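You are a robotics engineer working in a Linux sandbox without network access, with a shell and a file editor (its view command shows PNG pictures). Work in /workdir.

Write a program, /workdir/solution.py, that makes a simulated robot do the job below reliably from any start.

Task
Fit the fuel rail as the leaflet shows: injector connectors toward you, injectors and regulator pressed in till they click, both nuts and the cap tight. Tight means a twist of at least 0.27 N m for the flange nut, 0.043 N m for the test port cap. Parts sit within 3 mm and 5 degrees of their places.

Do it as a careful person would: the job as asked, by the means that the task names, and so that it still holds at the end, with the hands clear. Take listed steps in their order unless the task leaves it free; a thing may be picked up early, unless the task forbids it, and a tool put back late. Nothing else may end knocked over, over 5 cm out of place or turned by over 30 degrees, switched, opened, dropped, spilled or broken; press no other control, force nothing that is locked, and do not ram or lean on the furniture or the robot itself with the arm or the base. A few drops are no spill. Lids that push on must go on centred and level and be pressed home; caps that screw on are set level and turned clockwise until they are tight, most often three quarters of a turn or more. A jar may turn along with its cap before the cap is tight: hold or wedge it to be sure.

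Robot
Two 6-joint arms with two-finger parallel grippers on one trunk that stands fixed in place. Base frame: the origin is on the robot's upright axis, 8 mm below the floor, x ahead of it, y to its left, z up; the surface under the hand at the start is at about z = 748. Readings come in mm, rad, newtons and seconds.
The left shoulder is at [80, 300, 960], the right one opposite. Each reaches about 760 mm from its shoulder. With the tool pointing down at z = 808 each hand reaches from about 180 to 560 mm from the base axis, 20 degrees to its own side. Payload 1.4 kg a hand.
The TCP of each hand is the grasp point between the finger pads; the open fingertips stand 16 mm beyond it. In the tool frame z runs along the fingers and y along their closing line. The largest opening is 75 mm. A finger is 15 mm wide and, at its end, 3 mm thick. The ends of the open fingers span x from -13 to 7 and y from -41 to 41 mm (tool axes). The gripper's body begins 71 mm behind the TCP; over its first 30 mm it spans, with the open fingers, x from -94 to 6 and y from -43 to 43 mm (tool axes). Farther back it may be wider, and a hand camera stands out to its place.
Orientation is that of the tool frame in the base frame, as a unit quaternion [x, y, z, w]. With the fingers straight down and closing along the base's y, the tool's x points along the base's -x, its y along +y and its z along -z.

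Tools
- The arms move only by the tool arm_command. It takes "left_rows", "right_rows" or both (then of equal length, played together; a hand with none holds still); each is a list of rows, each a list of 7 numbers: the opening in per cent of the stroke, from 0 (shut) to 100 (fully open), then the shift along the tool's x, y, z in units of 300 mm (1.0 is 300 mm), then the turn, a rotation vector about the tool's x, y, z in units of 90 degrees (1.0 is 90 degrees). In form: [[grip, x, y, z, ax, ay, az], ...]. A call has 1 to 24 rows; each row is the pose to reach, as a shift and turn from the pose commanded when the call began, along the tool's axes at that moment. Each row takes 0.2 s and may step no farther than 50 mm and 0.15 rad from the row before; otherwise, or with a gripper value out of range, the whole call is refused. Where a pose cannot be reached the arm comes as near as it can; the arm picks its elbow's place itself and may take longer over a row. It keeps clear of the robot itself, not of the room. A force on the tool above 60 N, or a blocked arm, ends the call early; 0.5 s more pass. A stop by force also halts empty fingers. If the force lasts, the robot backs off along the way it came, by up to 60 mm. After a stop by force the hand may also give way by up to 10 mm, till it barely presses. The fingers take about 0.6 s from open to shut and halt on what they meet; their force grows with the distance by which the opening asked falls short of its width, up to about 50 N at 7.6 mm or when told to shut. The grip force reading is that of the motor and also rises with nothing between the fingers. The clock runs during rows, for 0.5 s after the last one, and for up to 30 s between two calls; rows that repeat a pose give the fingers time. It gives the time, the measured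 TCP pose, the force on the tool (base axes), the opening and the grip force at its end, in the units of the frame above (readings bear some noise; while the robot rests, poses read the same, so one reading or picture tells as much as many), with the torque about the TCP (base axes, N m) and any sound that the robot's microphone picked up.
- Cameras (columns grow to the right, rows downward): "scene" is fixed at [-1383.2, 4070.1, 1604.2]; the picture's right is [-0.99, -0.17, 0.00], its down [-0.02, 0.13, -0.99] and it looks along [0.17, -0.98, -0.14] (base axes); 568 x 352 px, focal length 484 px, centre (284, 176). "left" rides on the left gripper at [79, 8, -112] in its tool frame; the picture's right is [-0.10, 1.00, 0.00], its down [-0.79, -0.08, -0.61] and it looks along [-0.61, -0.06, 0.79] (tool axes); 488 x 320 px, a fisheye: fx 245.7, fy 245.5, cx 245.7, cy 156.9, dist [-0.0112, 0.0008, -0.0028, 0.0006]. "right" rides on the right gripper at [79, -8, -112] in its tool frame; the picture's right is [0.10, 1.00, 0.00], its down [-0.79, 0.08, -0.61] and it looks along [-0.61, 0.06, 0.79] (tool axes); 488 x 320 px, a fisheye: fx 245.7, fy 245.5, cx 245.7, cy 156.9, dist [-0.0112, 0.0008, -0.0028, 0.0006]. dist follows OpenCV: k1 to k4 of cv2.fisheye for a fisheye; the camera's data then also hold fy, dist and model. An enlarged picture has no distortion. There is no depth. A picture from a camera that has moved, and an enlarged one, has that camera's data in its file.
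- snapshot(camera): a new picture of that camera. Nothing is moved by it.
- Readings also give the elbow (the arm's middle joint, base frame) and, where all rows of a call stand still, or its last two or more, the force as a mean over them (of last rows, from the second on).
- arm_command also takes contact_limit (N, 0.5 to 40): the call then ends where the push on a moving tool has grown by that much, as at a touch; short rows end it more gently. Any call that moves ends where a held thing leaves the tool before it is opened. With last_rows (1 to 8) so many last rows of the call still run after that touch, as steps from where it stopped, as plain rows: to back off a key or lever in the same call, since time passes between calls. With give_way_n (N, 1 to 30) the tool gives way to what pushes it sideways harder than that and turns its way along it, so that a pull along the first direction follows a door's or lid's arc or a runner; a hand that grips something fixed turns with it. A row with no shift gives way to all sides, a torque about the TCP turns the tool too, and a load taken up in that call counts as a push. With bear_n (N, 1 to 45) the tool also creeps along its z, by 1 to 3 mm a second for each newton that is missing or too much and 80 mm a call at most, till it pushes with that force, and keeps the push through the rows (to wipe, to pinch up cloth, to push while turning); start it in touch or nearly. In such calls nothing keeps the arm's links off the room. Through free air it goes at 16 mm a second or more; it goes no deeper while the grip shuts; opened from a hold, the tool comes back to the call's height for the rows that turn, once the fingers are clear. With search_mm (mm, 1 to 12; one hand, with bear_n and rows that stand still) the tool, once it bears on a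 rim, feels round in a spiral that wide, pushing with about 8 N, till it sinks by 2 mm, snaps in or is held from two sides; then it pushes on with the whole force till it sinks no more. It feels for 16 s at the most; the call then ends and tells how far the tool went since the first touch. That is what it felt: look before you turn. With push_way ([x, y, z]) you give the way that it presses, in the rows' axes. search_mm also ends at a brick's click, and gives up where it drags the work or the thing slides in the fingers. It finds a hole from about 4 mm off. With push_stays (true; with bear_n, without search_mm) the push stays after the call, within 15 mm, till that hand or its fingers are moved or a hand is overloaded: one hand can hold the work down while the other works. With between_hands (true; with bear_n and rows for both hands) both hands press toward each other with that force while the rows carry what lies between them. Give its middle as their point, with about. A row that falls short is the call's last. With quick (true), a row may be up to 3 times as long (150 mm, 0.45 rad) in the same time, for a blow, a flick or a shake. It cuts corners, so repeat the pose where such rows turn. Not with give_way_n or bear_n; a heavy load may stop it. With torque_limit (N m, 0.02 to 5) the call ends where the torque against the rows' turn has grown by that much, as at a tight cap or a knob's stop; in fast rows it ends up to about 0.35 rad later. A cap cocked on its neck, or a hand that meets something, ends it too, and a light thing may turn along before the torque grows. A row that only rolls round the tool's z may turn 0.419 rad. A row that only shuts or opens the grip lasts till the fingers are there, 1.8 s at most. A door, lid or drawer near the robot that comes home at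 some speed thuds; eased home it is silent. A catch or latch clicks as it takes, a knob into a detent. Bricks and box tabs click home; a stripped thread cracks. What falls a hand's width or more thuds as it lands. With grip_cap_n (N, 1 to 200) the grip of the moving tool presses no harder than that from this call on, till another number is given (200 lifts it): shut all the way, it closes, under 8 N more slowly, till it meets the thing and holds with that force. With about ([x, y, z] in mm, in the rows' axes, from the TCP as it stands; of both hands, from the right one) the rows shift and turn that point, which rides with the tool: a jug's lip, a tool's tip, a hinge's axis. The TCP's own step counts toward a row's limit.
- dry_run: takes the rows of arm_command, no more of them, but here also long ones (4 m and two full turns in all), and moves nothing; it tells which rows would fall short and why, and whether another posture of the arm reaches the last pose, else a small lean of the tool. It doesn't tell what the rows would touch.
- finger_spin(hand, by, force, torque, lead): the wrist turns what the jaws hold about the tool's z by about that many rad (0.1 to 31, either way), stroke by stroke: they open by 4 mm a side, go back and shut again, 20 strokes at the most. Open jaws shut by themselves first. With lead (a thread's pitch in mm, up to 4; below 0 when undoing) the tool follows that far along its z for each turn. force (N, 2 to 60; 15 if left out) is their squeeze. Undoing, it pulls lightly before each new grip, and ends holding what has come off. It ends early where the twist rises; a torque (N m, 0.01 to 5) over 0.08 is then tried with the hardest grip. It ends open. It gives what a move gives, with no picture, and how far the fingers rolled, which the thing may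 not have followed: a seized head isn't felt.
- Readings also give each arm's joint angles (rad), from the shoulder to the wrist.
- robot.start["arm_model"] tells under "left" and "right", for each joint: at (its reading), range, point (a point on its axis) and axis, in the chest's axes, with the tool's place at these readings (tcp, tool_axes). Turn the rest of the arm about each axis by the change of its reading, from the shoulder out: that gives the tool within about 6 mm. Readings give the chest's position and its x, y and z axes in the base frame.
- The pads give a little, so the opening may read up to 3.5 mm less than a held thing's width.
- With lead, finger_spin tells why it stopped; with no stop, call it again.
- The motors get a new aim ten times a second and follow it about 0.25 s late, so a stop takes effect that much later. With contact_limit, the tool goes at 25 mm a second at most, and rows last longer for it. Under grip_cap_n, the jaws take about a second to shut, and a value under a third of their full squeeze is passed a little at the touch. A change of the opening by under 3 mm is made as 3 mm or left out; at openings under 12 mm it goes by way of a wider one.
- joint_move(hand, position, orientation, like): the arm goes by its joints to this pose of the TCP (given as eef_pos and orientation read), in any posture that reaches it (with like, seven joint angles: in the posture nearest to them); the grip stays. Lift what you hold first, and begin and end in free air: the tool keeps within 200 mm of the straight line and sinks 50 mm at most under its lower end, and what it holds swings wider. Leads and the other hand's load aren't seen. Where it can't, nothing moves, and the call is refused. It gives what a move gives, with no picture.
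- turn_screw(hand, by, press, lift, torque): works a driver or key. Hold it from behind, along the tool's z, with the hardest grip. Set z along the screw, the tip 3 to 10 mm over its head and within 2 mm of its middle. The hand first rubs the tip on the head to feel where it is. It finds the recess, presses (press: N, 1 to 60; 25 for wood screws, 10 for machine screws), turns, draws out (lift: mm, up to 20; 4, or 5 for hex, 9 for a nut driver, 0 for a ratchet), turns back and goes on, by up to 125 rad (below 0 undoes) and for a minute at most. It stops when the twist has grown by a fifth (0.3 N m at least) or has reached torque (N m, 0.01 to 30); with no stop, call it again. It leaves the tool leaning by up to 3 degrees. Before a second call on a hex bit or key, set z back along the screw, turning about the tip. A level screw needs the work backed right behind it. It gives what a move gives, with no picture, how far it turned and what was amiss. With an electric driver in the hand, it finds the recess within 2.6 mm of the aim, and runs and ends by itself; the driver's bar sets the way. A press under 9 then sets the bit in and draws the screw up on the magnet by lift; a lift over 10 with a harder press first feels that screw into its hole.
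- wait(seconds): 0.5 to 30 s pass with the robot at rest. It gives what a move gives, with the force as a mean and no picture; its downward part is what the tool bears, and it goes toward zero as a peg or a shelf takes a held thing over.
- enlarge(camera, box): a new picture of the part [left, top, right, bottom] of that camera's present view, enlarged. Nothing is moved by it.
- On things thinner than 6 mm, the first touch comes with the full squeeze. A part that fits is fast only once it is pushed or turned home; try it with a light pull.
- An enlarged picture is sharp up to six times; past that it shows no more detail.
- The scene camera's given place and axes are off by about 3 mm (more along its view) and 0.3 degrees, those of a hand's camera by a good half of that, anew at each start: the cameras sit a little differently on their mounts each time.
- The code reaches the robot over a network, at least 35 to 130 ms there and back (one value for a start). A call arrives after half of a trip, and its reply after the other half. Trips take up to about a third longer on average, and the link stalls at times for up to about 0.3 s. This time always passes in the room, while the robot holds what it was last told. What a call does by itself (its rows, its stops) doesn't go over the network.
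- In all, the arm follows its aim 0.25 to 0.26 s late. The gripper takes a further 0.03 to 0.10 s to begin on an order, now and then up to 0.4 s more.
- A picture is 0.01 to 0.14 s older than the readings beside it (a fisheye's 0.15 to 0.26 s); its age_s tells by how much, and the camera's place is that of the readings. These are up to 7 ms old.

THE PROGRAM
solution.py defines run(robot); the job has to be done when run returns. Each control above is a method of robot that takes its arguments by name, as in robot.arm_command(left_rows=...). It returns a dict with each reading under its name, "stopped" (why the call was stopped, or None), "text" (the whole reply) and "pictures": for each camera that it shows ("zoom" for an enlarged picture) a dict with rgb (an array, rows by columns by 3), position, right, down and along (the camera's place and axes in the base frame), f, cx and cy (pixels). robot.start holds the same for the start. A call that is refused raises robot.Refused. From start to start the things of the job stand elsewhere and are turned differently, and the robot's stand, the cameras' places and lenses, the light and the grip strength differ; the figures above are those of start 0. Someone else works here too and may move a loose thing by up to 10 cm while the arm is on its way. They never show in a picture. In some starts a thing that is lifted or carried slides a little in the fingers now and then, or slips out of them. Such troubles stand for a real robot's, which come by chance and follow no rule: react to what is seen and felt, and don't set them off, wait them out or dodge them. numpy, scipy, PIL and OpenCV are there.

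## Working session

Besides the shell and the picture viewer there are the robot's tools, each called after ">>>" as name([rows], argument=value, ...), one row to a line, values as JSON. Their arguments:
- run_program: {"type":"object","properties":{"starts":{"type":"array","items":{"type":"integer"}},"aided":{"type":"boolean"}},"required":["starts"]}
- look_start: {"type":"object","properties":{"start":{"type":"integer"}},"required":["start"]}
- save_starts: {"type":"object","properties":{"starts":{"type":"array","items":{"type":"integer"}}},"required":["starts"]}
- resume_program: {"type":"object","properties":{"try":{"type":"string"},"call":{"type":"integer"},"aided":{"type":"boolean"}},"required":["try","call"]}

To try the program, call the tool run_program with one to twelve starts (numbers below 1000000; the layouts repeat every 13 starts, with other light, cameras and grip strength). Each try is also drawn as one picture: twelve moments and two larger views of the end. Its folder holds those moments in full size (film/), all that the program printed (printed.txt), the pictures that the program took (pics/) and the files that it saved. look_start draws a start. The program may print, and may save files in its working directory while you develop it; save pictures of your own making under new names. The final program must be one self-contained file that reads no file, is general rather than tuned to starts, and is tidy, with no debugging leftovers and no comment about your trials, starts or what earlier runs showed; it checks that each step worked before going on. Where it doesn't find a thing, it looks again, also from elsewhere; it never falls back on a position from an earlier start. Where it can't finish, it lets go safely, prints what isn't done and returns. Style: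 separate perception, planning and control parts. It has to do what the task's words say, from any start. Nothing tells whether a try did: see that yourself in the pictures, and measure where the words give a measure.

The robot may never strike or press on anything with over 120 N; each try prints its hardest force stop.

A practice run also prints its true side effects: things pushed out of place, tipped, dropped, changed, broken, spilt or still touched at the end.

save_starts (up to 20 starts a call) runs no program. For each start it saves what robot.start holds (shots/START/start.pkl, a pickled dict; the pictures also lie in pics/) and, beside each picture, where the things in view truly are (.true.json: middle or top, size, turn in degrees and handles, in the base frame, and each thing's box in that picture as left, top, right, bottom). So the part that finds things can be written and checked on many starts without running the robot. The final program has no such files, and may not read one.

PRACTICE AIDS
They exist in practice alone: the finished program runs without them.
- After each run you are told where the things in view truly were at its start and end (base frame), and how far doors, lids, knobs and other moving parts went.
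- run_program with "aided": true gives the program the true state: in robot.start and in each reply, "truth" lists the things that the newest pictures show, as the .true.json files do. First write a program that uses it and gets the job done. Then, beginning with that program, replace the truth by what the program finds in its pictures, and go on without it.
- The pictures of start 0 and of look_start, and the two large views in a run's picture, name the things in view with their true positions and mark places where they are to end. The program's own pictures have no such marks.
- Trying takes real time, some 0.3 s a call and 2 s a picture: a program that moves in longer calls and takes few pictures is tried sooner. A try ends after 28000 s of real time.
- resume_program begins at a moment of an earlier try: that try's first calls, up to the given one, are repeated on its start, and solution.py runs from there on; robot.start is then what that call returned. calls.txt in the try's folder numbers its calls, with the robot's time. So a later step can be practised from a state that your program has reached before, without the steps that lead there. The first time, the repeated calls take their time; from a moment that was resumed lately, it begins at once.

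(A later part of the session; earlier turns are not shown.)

```bash
cd /workdir && ls -la . src dev runs | head -120
```

```text
.:
total 48
drwxr-xr-x  8 agent agent  4096 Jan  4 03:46 .
drwxr-xr-x 22 root  root   4096 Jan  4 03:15 ..
drwxr-xr-x  2 agent agent  4096 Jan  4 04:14 dev
drwxr-xr-x  2 agent agent  4096 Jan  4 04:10 pics
drwxr-xr-x 24 agent agent  4096 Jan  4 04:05 runs
drwxr-xr-x 22 agent agent  4096 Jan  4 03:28 shots
-rw-r--r--  1 agent agent 12105 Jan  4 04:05 solution.py
drwxr-xr-x  2 agent agent  4096 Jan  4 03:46 src
drwxr-xr-x  3 agent agent  4096 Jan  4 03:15 start0

dev:
total 312
drwxr-xr-x 2 agent agent  4096 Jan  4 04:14 .
drwxr-xr-x 8 agent agent  4096 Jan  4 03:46 ..
-rw-r--r-- 1 agent agent  2985 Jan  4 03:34 arm1.py
-rw-r--r-- 1 agent agent  1965 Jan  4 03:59 arm2.py
-rw-r--r-- 1 agent agent  2495 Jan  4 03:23 base0.py
-rw-r--r-- 1 agent agent 78195 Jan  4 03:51 cal1.pkl
-rw-r--r-- 1 agent agent  1571 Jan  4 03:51 cal1.py
-rw-r--r-- 1 agent agent  2931 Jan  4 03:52 cal2.py
-rw-r--r-- 1 agent agent   316 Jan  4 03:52 cal3.py
-rw-r--r-- 1 agent agent   622 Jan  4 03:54 cal4.py
-rw-r--r-- 1 agent agent  1111 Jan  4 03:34 collect1.py
-rw-r--r-- 1 agent agent  1563 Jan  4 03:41 collect2.py
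-rw-r--r-- 1 agent agent  3771 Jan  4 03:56 dimfit.py
-rw-r--r-- 1 agent agent   948 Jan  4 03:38 dl.py
-rw-r--r-- 1 agent agent  2248 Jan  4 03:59 exp1.py
-rw-r--r-- 1 agent agent  3113 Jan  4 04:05 exp2.py
-rw-r--r-- 1 agent agent   660 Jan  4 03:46 fit1.py
-rw-r--r-- 1 agent agent 34086 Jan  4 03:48 fit2.pkl
-rw-r--r-- 1 agent agent  1155 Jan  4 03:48 fit2.py
-rw-r--r-- 1 agent agent 34207 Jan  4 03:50 fit3.pkl
-rw-r--r-- 1 agent agent   945 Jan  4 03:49 fit3.py
-rw-r--r-- 1 agent agent 34207 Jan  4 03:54 fit4.pkl
-rw-r--r-- 1 agent agent  1475 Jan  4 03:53 fit4.py
-rw-r--r-- 1 agent agent  2432 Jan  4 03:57 fitf.py
-rw-r--r-- 1 agent agent  3017 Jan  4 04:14 fitp.py
-rw-r--r-- 1 agent agent  2171 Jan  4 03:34 kin.py
-rw-r--r-- 1 agent agent  1359 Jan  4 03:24 kin0.py
-rw-r--r-- 1 agent agent  1618 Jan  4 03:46 models0.py
-rw-r--r-- 1 agent agent  1901 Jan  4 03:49 models1.py
-rw-r--r-- 1 agent agent  3270 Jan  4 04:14 models2.py
-rw-r--r-- 1 agent agent  1154 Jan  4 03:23 mont.py
-rw-r--r-- 1 agent agent   293 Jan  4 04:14 off0.pkl
-rw-r--r-- 1 agent agent  1807 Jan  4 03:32 ortho.py
-rw-r--r-- 1 agent agent  1005 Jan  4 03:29 survey1.py
-rw-r--r-- 1 agent agent  1872 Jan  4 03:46 vt.py

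runs:
total 96
drwxr-xr-x 24 agent agent 4096 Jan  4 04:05 .
drwxr-xr-x  8 agent agent 4096 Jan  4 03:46 ..
drwxr-xr-x  3 agent agent 4096 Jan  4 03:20 002_start1
drwxr-xr-x  4 agent agent 4096 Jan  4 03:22 003_start0
drwxr-xr-x  4 agent agent 4096 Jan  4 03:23 004_start0
drwxr-xr-x  4 agent agent 4096 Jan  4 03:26 005_start0
drwxr-xr-x  4 agent agent 4096 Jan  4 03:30 007_start0
drwxr-xr-x  4 agent agent 4096 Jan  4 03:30 007_start1
drwxr-xr-x  4 agent agent 4096 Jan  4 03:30 007_start2
drwxr-xr-x  4 agent agent 4096 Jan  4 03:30 007_start3
drwxr-xr-x  4 agent agent 4096 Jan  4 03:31 008_start10
drwxr-xr-x  4 agent agent 4096 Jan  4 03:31 008_start11
drwxr-xr-x  4 agent agent 4096 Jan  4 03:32 008_start12
drwxr-xr-x  4 agent agent 4096 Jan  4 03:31 008_start4
drwxr-xr-x  4 agent agent 4096 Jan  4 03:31 008_start5
drwxr-xr-x  4 agent agent 4096 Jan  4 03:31 008_start6
drwxr-xr-x  4 agent agent 4096 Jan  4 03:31 008_start7
drwxr-xr-x  4 agent agent 4096 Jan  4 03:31 008_start8
drwxr-xr-x  4 agent agent 4096 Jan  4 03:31 008_start9
drwxr-xr-x  4 agent agent 4096 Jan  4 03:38 009_start0
drwxr-xr-x  4 agent agent 4096 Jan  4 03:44 010_start0
drwxr-xr-x  4 agent agent 4096 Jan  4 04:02 011_start0
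drwxr-xr-x  4 agent agent 4096 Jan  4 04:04 012_start0
drwxr-xr-x  4 agent agent 4096 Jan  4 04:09 013_start0

src:
total 36
drwxr-xr-x 2 agent agent 4096 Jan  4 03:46 .
drwxr-xr-x 8 agent agent 4096 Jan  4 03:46 ..
-rw-r--r-- 1 agent agent 7027 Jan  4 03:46 a_geometry.py
-rw-r--r-- 1 agent agent 7817 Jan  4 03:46 b_shape.py
-rw-r--r-- 1 agent agent 9080 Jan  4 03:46 d_vision.py
```

```bash
cd /workdir && cat src/a_geometry.py src/b_shape.py src/d_vision.py
```

```text
"""Fits a fuel rail to its manifold with two arms and their hand cameras.

The file has five parts: geometry, shapes of the things, perception, planning
and control, and the job itself.  Lengths are in mm, angles in rad unless named
otherwise, and a pose is a 4 x 4 matrix.
"""
import re

import cv2
import numpy as np
from scipy.spatial import ConvexHull
from scipy.spatial.transform import Rotation

# =============================================================================
# Geometry
# =============================================================================

X, Y, Z = np.eye(3)
DEG = np.pi / 180


def unit(v):
    v = np.asarray(v, float)
    return v / np.maximum(np.linalg.norm(v, axis=-1, keepdims=True), 1e-12)


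def length(v):
    return np.linalg.norm(v, axis=-1)


def dot(a, b):
    return np.sum(a * b, axis=-1)


def wrap(angle):
    return (angle + np.pi) % (2 * np.pi) - np.pi


def angle_between(a, b):
    return np.arccos(np.clip(dot(unit(a), unit(b)), -1, 1))


def heading(v):
    return np.arctan2(v[..., 1], v[..., 0])


def rot(axis, angle):
    """Rotation matrices about the x (0), y (1) or z (2) axis."""
    angle = np.asarray(angle, float)
    matrix = np.zeros(angle.shape + (3, 3))
    i, j = (axis + 1) % 3, (axis + 2) % 3
    matrix[..., axis, axis] = 1
    matrix[..., i, i] = matrix[..., j, j] = np.cos(angle)
    matrix[..., j, i] = np.sin(angle)
    matrix[..., i, j] = -np.sin(angle)
    return matrix


def rotation(vector):
    return Rotation.from_rotvec(vector).as_matrix()


def rotation_vector(matrix):
    return Rotation.from_matrix(matrix).as_rotvec()


def swing(a, b):
    """The shortest rotation that takes direction a to direction b."""
    axis = np.cross(a, b)
    if length(axis) < 1e-9:
        axis = square_to(a)
    return rotation(unit(axis) * angle_between(a, b))


def square_to(v):
    return unit(np.cross(v, X if abs(unit(v)[0]) < 0.8 else Y))


def transposed(matrix):
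    return np.swapaxes(matrix, -1, -2)


def turned(matrix, v):
    return np.einsum('...ij,...j->...i', matrix, v)


def pose(position=(0, 0, 0), axes=np.eye(3)):
    position, axes = np.asarray(position, float), np.asarray(axes, float)
    result = np.zeros(np.broadcast_shapes(position.shape[:-1], axes.shape[:-2]) + (4, 4))
    result[..., :3, :3] = axes
    result[..., :3, 3] = position
    result[..., 3, 3] = 1
    return result


def place_of(frame):
    return frame[..., :3, 3]


def axes_of(frame):
    return frame[..., :3, :3]


def axis_of(frame, index=2):
    return frame[..., :3, index]


def inverse(frame):
    back = transposed(axes_of(frame))
    return pose(-turned(back, place_of(frame)), back)


def carry(frame, points):
    """Points given in a frame, in that frame's parent."""
    return np.asarray(points, float) @ transposed(axes_of(frame)) + place_of(frame)


def shifted(frame, shift):
    return pose(place_of(frame) + shift, axes_of(frame))


def nudged(frame, step):
    """The frame moved by step[:3] and turned about its own origin by step[3:]."""
    return pose(place_of(frame) + step[..., :3], rotation(step[..., 3:]) @ axes_of(frame))


def difference(goal, frame):
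    """The step for which nudged(frame, step) is the goal."""
    turn = rotation_vector(axes_of(goal) @ transposed(axes_of(frame)))
    return np.concatenate([place_of(goal) - place_of(frame), turn], axis=-1)


def turned_about(frame, point, matrix):
    return pose(point + turned(matrix, place_of(frame) - point), matrix @ axes_of(frame))


def lever(arm):
    """Turns a step of a frame into the step of a point that rides at arm from it."""
    matrix = np.eye(6)
    matrix[:3, 3:] = np.cross(np.eye(3), arm).T
    return matrix


def spread(shift, turn_deg, axes=np.eye(3)):
    """Covariance of a step, from standard deviations along and about the given axes."""
    sigma = np.r_[np.broadcast_to(shift, 3), np.broadcast_to(turn_deg, 3) * DEG]
    frame = np.kron(np.eye(2), axes)
    return frame @ np.diag(sigma ** 2) @ frame.T


class Kinematics:
    """Closed-form kinematics of one arm; both arms use the same signs of the angles."""

    OFFSET, UPPER, WRIST = 20.0, 264.0, 74.0
    FORE = np.array([245.0, 0.0, 60.0])
    TOOL = np.array([44.0, 0.0, 166.3])
    TOOL_AXES = np.array([[0, 0, 1.0], [0, 1, 0], [-1, 0, 0]])
    LIMITS = np.array([[-2.58, 2.58], [-1.536, 2.059], [-1.536, 1.484],
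                       [-1.536, 1.536], [-1.536, 1.536], [-2.059, 2.059]])

    def __init__(self, side):
        self.sign = 1 if side == 'left' else -1
        self.base = np.array([60.0, 300.0 * self.sign, 960.0])

    def chain(self, q):
        """Tool pose, a point on each joint's axis, and each joint's axis."""
        q = np.asarray(q, float)
        column = rot(2, q[..., 0])
        upper = column @ rot(1, q[..., 1])
        fore = upper @ rot(1, q[..., 2])
        wrist = fore @ rot(1, q[..., 3])
        hand = wrist @ rot(2, q[..., 4])
        tool = hand @ rot(0, q[..., 5]) @ self.TOOL_AXES
        shoulder = self.base + self.OFFSET * column[..., 0]
        elbow = shoulder + self.UPPER * upper[..., 2]
        knuckle = elbow + fore @ self.FORE
        centre = knuckle + self.WRIST * wrist[..., 0]
        points = [np.broadcast_to(self.base, elbow.shape), shoulder, elbow, knuckle, centre, centre]
        axes = [column[..., 2]] + [column[..., 1]] * 3 + [wrist[..., 2], hand[..., 0]]
        return pose(centre + tool @ self.TOOL, tool), np.stack(points, -2), np.stack(axes, -2)

    def forward(self, q):
        return self.chain(q)[0]

    def jacobian(self, q):
        tool, points, axes = self.chain(q)
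        linear = np.cross(axes, place_of(tool)[..., None, :] - points)
        return transposed(np.concatenate([linear, axes], axis=-1))

    def solve(self, tool):
        """Joint angles for tool poses, and how far they keep from the limits (< 0: no reach)."""
        centre = place_of(tool) - axes_of(tool) @ self.TOOL - self.base
        yaw = heading(centre)
        local = rot(2, -yaw) @ axes_of(tool) @ self.TOOL_AXES.T
        lean = np.arcsin(np.clip(local[..., 1, 0], -1, 1))
        pitch = np.arctan2(-local[..., 2, 0], local[..., 0, 0])
        pitch = np.where(pitch < -1.5, pitch + 2 * np.pi, pitch)
        roll = np.arctan2(-local[..., 1, 2], local[..., 1, 1])
        out = length(centre[..., :2]) - self.OFFSET - self.WRIST * np.cos(pitch)
        up = centre[..., 2] + self.WRIST * np.sin(pitch)
        fore = length(self.FORE)
        cosine = (out ** 2 + up ** 2 - self.UPPER ** 2 - fore ** 2) / (2 * self.UPPER * fore)
        bend = np.arccos(np.clip(cosine, -1, 1))
        shoulder = np.arctan2(out, up) - np.arctan2(fore * np.sin(bend), self.UPPER + fore * np.cos(bend))
        elbow = bend - np.arctan2(self.FORE[0], self.FORE[2])
        q = np.stack([yaw, shoulder, elbow, pitch - shoulder - elbow, lean, roll], axis=-1)
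        margin = np.minimum(q - self.LIMITS[:, 0], self.LIMITS[:, 1] - q).min(axis=-1)
        return q, np.minimum(margin, np.where(cosine < 1, bend - 0.3, 0.7 - cosine))


# =============================================================================
# Shapes
# =============================================================================

class Shape:
    """A rigid thing's surfaces (to hide things), edges (to be seen) and bulk (to be avoided)."""

    def __init__(self):
        self.cones = np.zeros((0, 10))    # origin, axis, r0, z0, r1, z1
        self.hulls = []                   # planes of convex bodies
        self.edges = np.zeros((0, 11))    # point, tangent or axis, radius, slope, side, spacing, group
        self.rods = np.zeros((0, 8))      # middle, axis, radius, half length
        self.boxes = np.zeros((0, 6))     # middle, half sizes
        self.groups = 0

    @staticmethod
    def _stations(span):
        count = max(2, int(span / 0.7))
        return (np.arange(count) + 0.5) / count

    def _mark(self, points, directions, span, radius=0.0, slope=0.0, side=0.0):
        rows = np.zeros((len(points), 11))
        rows[:, :3], rows[:, 3:6], rows[:, 6] = points, directions, radius
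        rows[:, 7:] = slope, side, span / len(points), self.groups
        self.edges = np.vstack([self.edges, rows])
        self.groups += 1

    def line(self, a, b):
        a, b = np.array(a, float), np.array(b, float)
        span = length(b - a)
        self._mark(a + self._stations(span)[:, None] * (b - a), unit(b - a), span)

    def loop(self, corners):
        for a, b in zip(corners, np.roll(corners, -1, axis=0)):
            self.line(a, b)

    def circle(self, centre, axis, radius):
        u = square_to(axis)
        v = np.cross(axis, u)
        angle = 2 * np.pi * self._stations(2 * np.pi * radius)[:, None]
        self._mark(centre + radius * (np.cos(angle) * u + np.sin(angle) * v),
                   np.cos(angle) * v - np.sin(angle) * u, 2 * np.pi * radius)

    def lathe(self, origin, axis, profile):
        """A turned body.  Profile rows are (radius, height, flags): 'o' shows the circle
        there, '|' the outline from there to the next row."""
        origin = np.array(origin, float)
        for (r0, z0, flags), following in zip(profile, profile[1:] + [None]):
            if 'o' in flags:
                self.circle(origin + z0 * axis, axis, r0)
            if following is None:
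                break
            r1, z1 = following[:2]
            z1 = z1 if abs(z1 - z0) > 1e-3 else z0 + 1e-3
            self.cones = np.vstack([self.cones, [*origin, *axis, r0, z0, r1, z1]])
            if '|' in flags:
                span = np.hypot(r1 - r0, z1 - z0)
                part = self._stations(span)
                for side in (-1, 1):
                    self._mark(origin + (z0 + part[:, None] * (z1 - z0)) * axis, axis, span,
                               r0 + part * (r1 - r0), (r1 - r0) / (z1 - z0), side)

    def hull(self, corners):
        self.hulls.append(np.unique(np.round(ConvexHull(corners).equations, 6), axis=0))

    def block(self, low, high):
        """A box that hides things and is to be avoided."""
        self.hull([(x, y, z) for x in (low[0], high[0]) for y in (low[1], high[1]) for z in (low[2], high[2])])
        self.box(low, high)

    def box(self, low, high):
        low, high = np.array(low, float), np.array(high, float)
        self.boxes = np.vstack([self.boxes, [*(low + high) / 2, *np.abs(high - low) / 2]])

    def rod(self, origin, axis, radius, z0, z1):
        middle = np.array(origin, float) + axis * (z0 + z1) / 2
        self.rods = np.vstack([self.rods, [*middle, *axis, radius, abs(z1 - z0) / 2]])

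    def edge_points(self, eye):
        """Edge samples as seen from eye: points, tangents, points to test for sight, validity."""
        points, tangents = self.edges[:, :3].copy(), self.edges[:, 3:6].copy()
        probes, valid = points.copy(), np.ones(len(points), bool)
        rows = np.flatnonzero(self.edges[:, 8])
        centre, axis = points[rows], tangents[rows]
        radius, slope, side = self.edges[rows, 6:9].T
        height = dot(eye - centre, axis)
        across = eye - centre - height[:, None] * axis
        cosine = (radius + slope * height) / np.maximum(length(across), 1e-6)
        valid[rows] = np.abs(cosine) < 0.95
        sine = side * np.sqrt(np.maximum(1 - cosine ** 2, 0))
        radial = cosine[:, None] * unit(across) + sine[:, None] * np.cross(axis, unit(across))
        points[rows] = centre + radius[:, None] * radial
        probes[rows] = points[rows] + 0.1 * radial
        tangents[rows] = unit(axis + slope[:, None] * radial)
        return points, tangents, probes, valid

    def first_hit(self, eye, rays):
        """Distance along each ray from eye to the nearest surface."""
        nearest = np.full(len(rays), np.inf)
        if len(self.cones):
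            origin, axis = self.cones[:, :3], self.cones[:, 3:6]
            r0, z0, r1, z1 = self.cones[:, 6:].T
            middle = origin + axis * (z0 + z1)[:, None] / 2 - eye
            bound = np.maximum(r0, r1) ** 2 + (z1 - z0) ** 2 / 4
            ray, cone = np.nonzero(dot(middle, middle) - (rays @ middle.T) ** 2 < bound)
            start = (eye - origin)[cone]
            height, climb = dot(start, axis[cone]), dot(rays[ray], axis[cone])
            slope = ((r1 - r0) / (z1 - z0))[cone]
            radius = r0[cone] + slope * (height - z0[cone])
            a = 1 - climb ** 2 * (1 + slope ** 2)
            b = dot(start, rays[ray]) - climb * (height + slope * radius)
            c = dot(start, start) - height ** 2 - radius ** 2
            root = b * b - a * c
            a = np.where(np.abs(a) < 1e-12, 1e-12, a)
            for sign in (-1, 1):
                t = (-b + sign * np.sqrt(np.abs(root))) / a
                z = height + t * climb
                hit = (root > 0) & (t > 0) & ((z - z0[cone]) * (z - z1[cone]) <= 0)
                np.minimum.at(nearest, ray[hit], t[hit])
        for planes in self.hulls:
            rate = rays @ planes[:, :3].T
            t = -(planes[:, :3] @ eye + planes[:, 3]) / np.where(np.abs(rate) < 1e-9, 1e-9, rate)
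            enter = np.where(rate < -1e-9, t, 0).max(axis=1)
            leave = np.where(rate < -1e-9, np.inf, t).min(axis=1)
            nearest = np.where((enter < leave) & (enter > 0), np.minimum(nearest, enter), nearest)
        return nearest

    def distance(self, points):
        """Signed distance from points to the bulk."""
        nearest = np.full(len(points), np.inf)
        for box in self.boxes:
            gap = np.abs(points - box[:3]) - box[3:]
            nearest = np.minimum(nearest, length(np.maximum(gap, 0)) + np.minimum(gap.max(axis=1), 0))
        for rod in self.rods:
            offset = points - rod[:3]
            along = offset @ rod[3:6]
            out = np.sqrt(np.maximum(dot(offset, offset) - along ** 2, 0)) - rod[6]
            end = np.abs(along) - rod[7]
            gap = np.hypot(np.maximum(out, 0), np.maximum(end, 0)) + np.minimum(np.maximum(out, end), 0)
            nearest = np.minimum(nearest, gap)
        return nearest


class Thing:
    """A shape at a pose, with the job's common size factor."""

    def __init__(self, kind, shape, frame, scale=1.0):
        self.kind, self.shape, self.frame, self.scale = kind, shape, frame, scale

    def at(self, frame):
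        return Thing(self.kind, self.shape, frame, self.scale)

    @property
    def place(self):
        return place_of(self.frame)

    def point(self, local):
        return carry(self.frame, np.asarray(local, float) * self.scale)

    def local(self, points):
        return carry(inverse(self.frame), points) / self.scale

    def first_hit(self, eye, rays):
        return self.shape.first_hit(self.local(eye), rays @ axes_of(self.frame)) * self.scale

    def distance(self, points):
        return self.shape.distance(self.local(points)) * self.scale


# =============================================================================
# Perception
# =============================================================================

class Picture:
    """One picture with its lens, and the pose at which its camera is believed to be."""

    def __init__(self, data, camera, hand):
        self.rgb = data['rgb']
        self.focal = np.array([data['f'], data.get('fy', data['f'])])
        self.centre = np.array([data['cx'], data['cy']]) - 0.5
        self.bend = np.array(data['dist']) if 'dist' in data else None
        self.size = np.array(self.rgb.shape[1::-1])
        self.camera = camera
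        self.hand = hand
        self._smooth = {}

    @property
    def eye(self):
        return place_of(self.camera)

    def _bent(self, angle):
        return angle * np.polyval([*self.bend[::-1], 1], angle ** 2)

    def project(self, points):
        local = (np.asarray(points, float) - self.eye) @ axes_of(self.camera)
        if self.bend is None:
            return self.centre + self.focal * local[..., :2] / np.maximum(local[..., 2:], 1e-3)
        out = np.maximum(length(local[..., :2]), 1e-9)
        angle = np.minimum(np.arctan2(out, local[..., 2]), 1.6)
        return self.centre + self.focal * local[..., :2] * (self._bent(angle) / out)[..., None]

    def rays(self, pixels):
        flat = (np.asarray(pixels, float) - self.centre) / self.focal
        if self.bend is not None:
            bent = np.maximum(length(flat), 1e-9)
            angle = bent
            for _ in range(3):
                angle = angle + bent - self._bent(angle)
            flat = flat * (np.tan(np.minimum(angle, 1.5)) / bent)[..., None]
        local = np.concatenate([flat, np.ones(flat.shape[:-1] + (1,))], axis=-1)
        return unit(local) @ axes_of(self.camera).T

    def inside(self, pixels, border=2):
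        within = np.all((pixels >= border) & (pixels <= self.size - 1 - border), axis=-1)
        if self.bend is not None:
            within &= length((pixels - self.centre) / self.focal) < 1.02
        return within

    def smooth(self, blur):
        """The picture blurred, on a scale on which steps count alike in light and shade."""
        if blur not in self._smooth:
            self._smooth[blur] = np.log(cv2.GaussianBlur(self.rgb.astype(np.float32), (0, 0), blur) + 25)
        return self._smooth[blur]

    def sample(self, image, pixels):
        flat = np.ascontiguousarray(pixels.reshape(pixels.shape[0], -1, 2), np.float32)
        values = cv2.remap(image, flat, None, cv2.INTER_LINEAR, borderMode=cv2.BORDER_REPLICATE)
        return values.reshape(pixels.shape[:-1] + image.shape[2:])

    def sees(self, points, others=(), slack=0.8):
        """Which points lie in the picture and are hidden neither by the hand nor by others."""
        seen = self.inside(self.project(points))
        for thing in (self.hand, *others):
            rows = np.flatnonzero(seen)
            offset = points[rows] - self.eye
            seen[rows] = thing.first_hit(self.eye, unit(offset)) > length(offset) - slack
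        return seen


class EdgeTrace:
    """The visible edge samples of a thing in one picture, and the picture's edges across them."""

    CONTRAST = 0.035

    def __init__(self, picture, thing, others, pitch):
        """pitch: the wanted distance between samples, in pixels."""
        points, tangents, probes, valid = thing.shape.edge_points(thing.local(picture.eye))
        points, tangents = thing.point(points), tangents @ axes_of(thing.frame).T
        pixels = picture.project(points)
        along = (picture.project(points + 0.01 * tangents) - pixels) * 100
        run = np.cumsum(np.minimum(length(along) * thing.shape.edges[:, 9] * thing.scale / pitch, 1))
        rows = np.flatnonzero(valid & (np.diff(np.floor(run), prepend=0) > 0) & picture.inside(pixels))
        rows = rows[picture.sees(thing.point(probes[rows]), (thing, *others))]
        self.picture, self.rows = picture, rows
        self.points, self.pixels, self.along = points[rows], pixels[rows], unit(along[rows])
        self.normals = self.along[:, ::-1] * [1, -1]
        pull = np.stack([dot(picture.project(self.points + 0.01 * axis) - self.pixels, self.normals)
                         for axis in (X, Y, Z)], axis=-1) * 100
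        self.jacobian = np.hstack([pull, np.cross(self.points - thing.place, pull)])

    def strengths(self, reach, stride=1):
        """Edge strength from 0 to 1 at offsets -reach to reach (in strides) across each sample."""
        if not len(self.rows):
            return np.zeros((0, 2 * reach + 1))
        across = np.arange(-reach - 1, reach + 2)[:, None, None] * self.normals[:, None, None]
        aside = np.array([-1.5, 0, 1.5])[:, None] * self.along[:, None, None]
        grid = self.pixels[:, None, None] + stride * (across + aside)
        colours = self.picture.sample(self.picture.smooth(0.7 * stride), grid)
        middle = colours.mean(axis=2)
        slope = length(middle[:, 2:] - middle[:, :-2]) / 2
        skew = length(colours[:, 1:-1, 2] - colours[:, 1:-1, 0]) / 3
        slope = slope * slope ** 2 / (slope ** 2 + 2 * skew ** 2 + 1e-9)
        return slope / (slope + self.CONTRAST) * self.picture.inside(grid[:, 1:-1, 1])

    def peaks(self, reach, stride=1, keep=4):
        """Offsets in pixels and strengths of the strongest edges across each sample."""
        strength = self.strengths(reach + 1, stride)
        before, middle, after = strength[:, :-2], strength[:, 1:-1], strength[:, 2:]
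        top = np.where((middle >= before) & (middle > after), middle, 0)
        fraction = 0.5 * (after - before) / np.maximum(2 * middle - before - after, 1e-9)
        best = np.argsort(-top, axis=1)[:, :keep]
        offsets = best - reach + np.clip(np.take_along_axis(fraction, best, 1), -0.5, 0.5)
        return offsets * stride, np.take_along_axis(top, best, 1)


class Fit:
    """The outcome of matching a thing's edges to pictures."""

    def __init__(self, thing, information, match, count):
        self.thing, self.information, self.match, self.count = thing, information, match, count


def fit_edges(thing, pictures, doubt, others=(), blurs=(4, 2, 1, 1), expected=None):
    """Moves a thing until its edges lie on those of the pictures.

    doubt is the covariance of its pose about expected (by default where it starts);
    blurs are the match tolerances in pixels, from coarse to fine.
    """
    expected = thing.frame if expected is None else expected
    stiffness = np.linalg.inv(doubt)
    information, match, count = np.zeros((6, 6)), 0.0, 0
    for blur in blurs:
        stride = max(1, int(round(blur / 2.5)))
        traces = [EdgeTrace(picture, thing, others, 3 + blur / 2) for picture in pictures]
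        jacobian = np.vstack([trace.jacobian for trace in traces])
        count = len(jacobian)
        if count < 8:
            return Fit(thing, np.zeros((6, 6)), 0.0, count)
        found = [trace.peaks(int(np.ceil(3 * blur / stride)), stride) for trace in traces]
        offsets, strengths = (np.vstack(part) for part in zip(*found))
        strayed, step = difference(thing.frame, expected), np.zeros(6)
        for sigma in blur * np.array([1.2, 1, 1, 0.8, 0.8, 0.7]):
            misses = offsets - (jacobian @ step)[:, None]
            votes = strengths ** 2 * np.exp(-0.5 * (misses / sigma) ** 2)
            votes /= votes.sum(axis=1, keepdims=True) + 0.08
            weight = votes.sum(axis=1) / (2 * sigma) ** 2
            pull = (votes * offsets).sum(axis=1) / (2 * sigma) ** 2
            information = jacobian.T @ (jacobian * weight[:, None])
            step = np.linalg.solve(information + stiffness, jacobian.T @ pull - stiffness @ strayed)
        match = float(votes.sum(axis=1).mean())
        thing = thing.at(nudged(thing.frame, step))
    return Fit(thing, information, match, count)


def slide_onto_edges(thing, picture, span, others=(), keep=1):
    """The thing shifted square to the line of sight, by up to span, to where its edges match best."""
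    sight = unit(thing.place - picture.eye)
    plane = np.stack([square_to(sight), np.cross(sight, square_to(sight))])
    per_mm = picture.focal[0] / length(thing.place - picture.eye)
    stride = max(1, int(np.ceil(span * per_mm / 24)))
    trace = EdgeTrace(picture, thing, others, 3 + 2 * stride)
    if len(trace.rows) < 8:
        return [thing]
    steps = int(np.ceil(span * per_mm / stride))
    reach = 2 * steps
    strength = trace.strengths(reach, stride)
    grid = np.stack(np.meshgrid(*[np.arange(-steps, steps + 1)] * 2), axis=-1) * stride / per_mm @ plane
    index = np.rint(grid.reshape(-1, 3) @ trace.jacobian[:, :3].T / stride).astype(int)
    score = strength[np.arange(len(strength)), np.clip(index + reach, 0, 2 * reach)].mean(axis=1)
    score = score.reshape(grid.shape[:2]).astype(np.float32)
    tops = np.argwhere(score >= cv2.dilate(score, np.ones((3, 3))))
    tops = tops[np.argsort(-score[tuple(tops.T)])[:keep]]
    return [thing.at(shifted(thing.frame, grid[row, column])) for row, column in tops]
```

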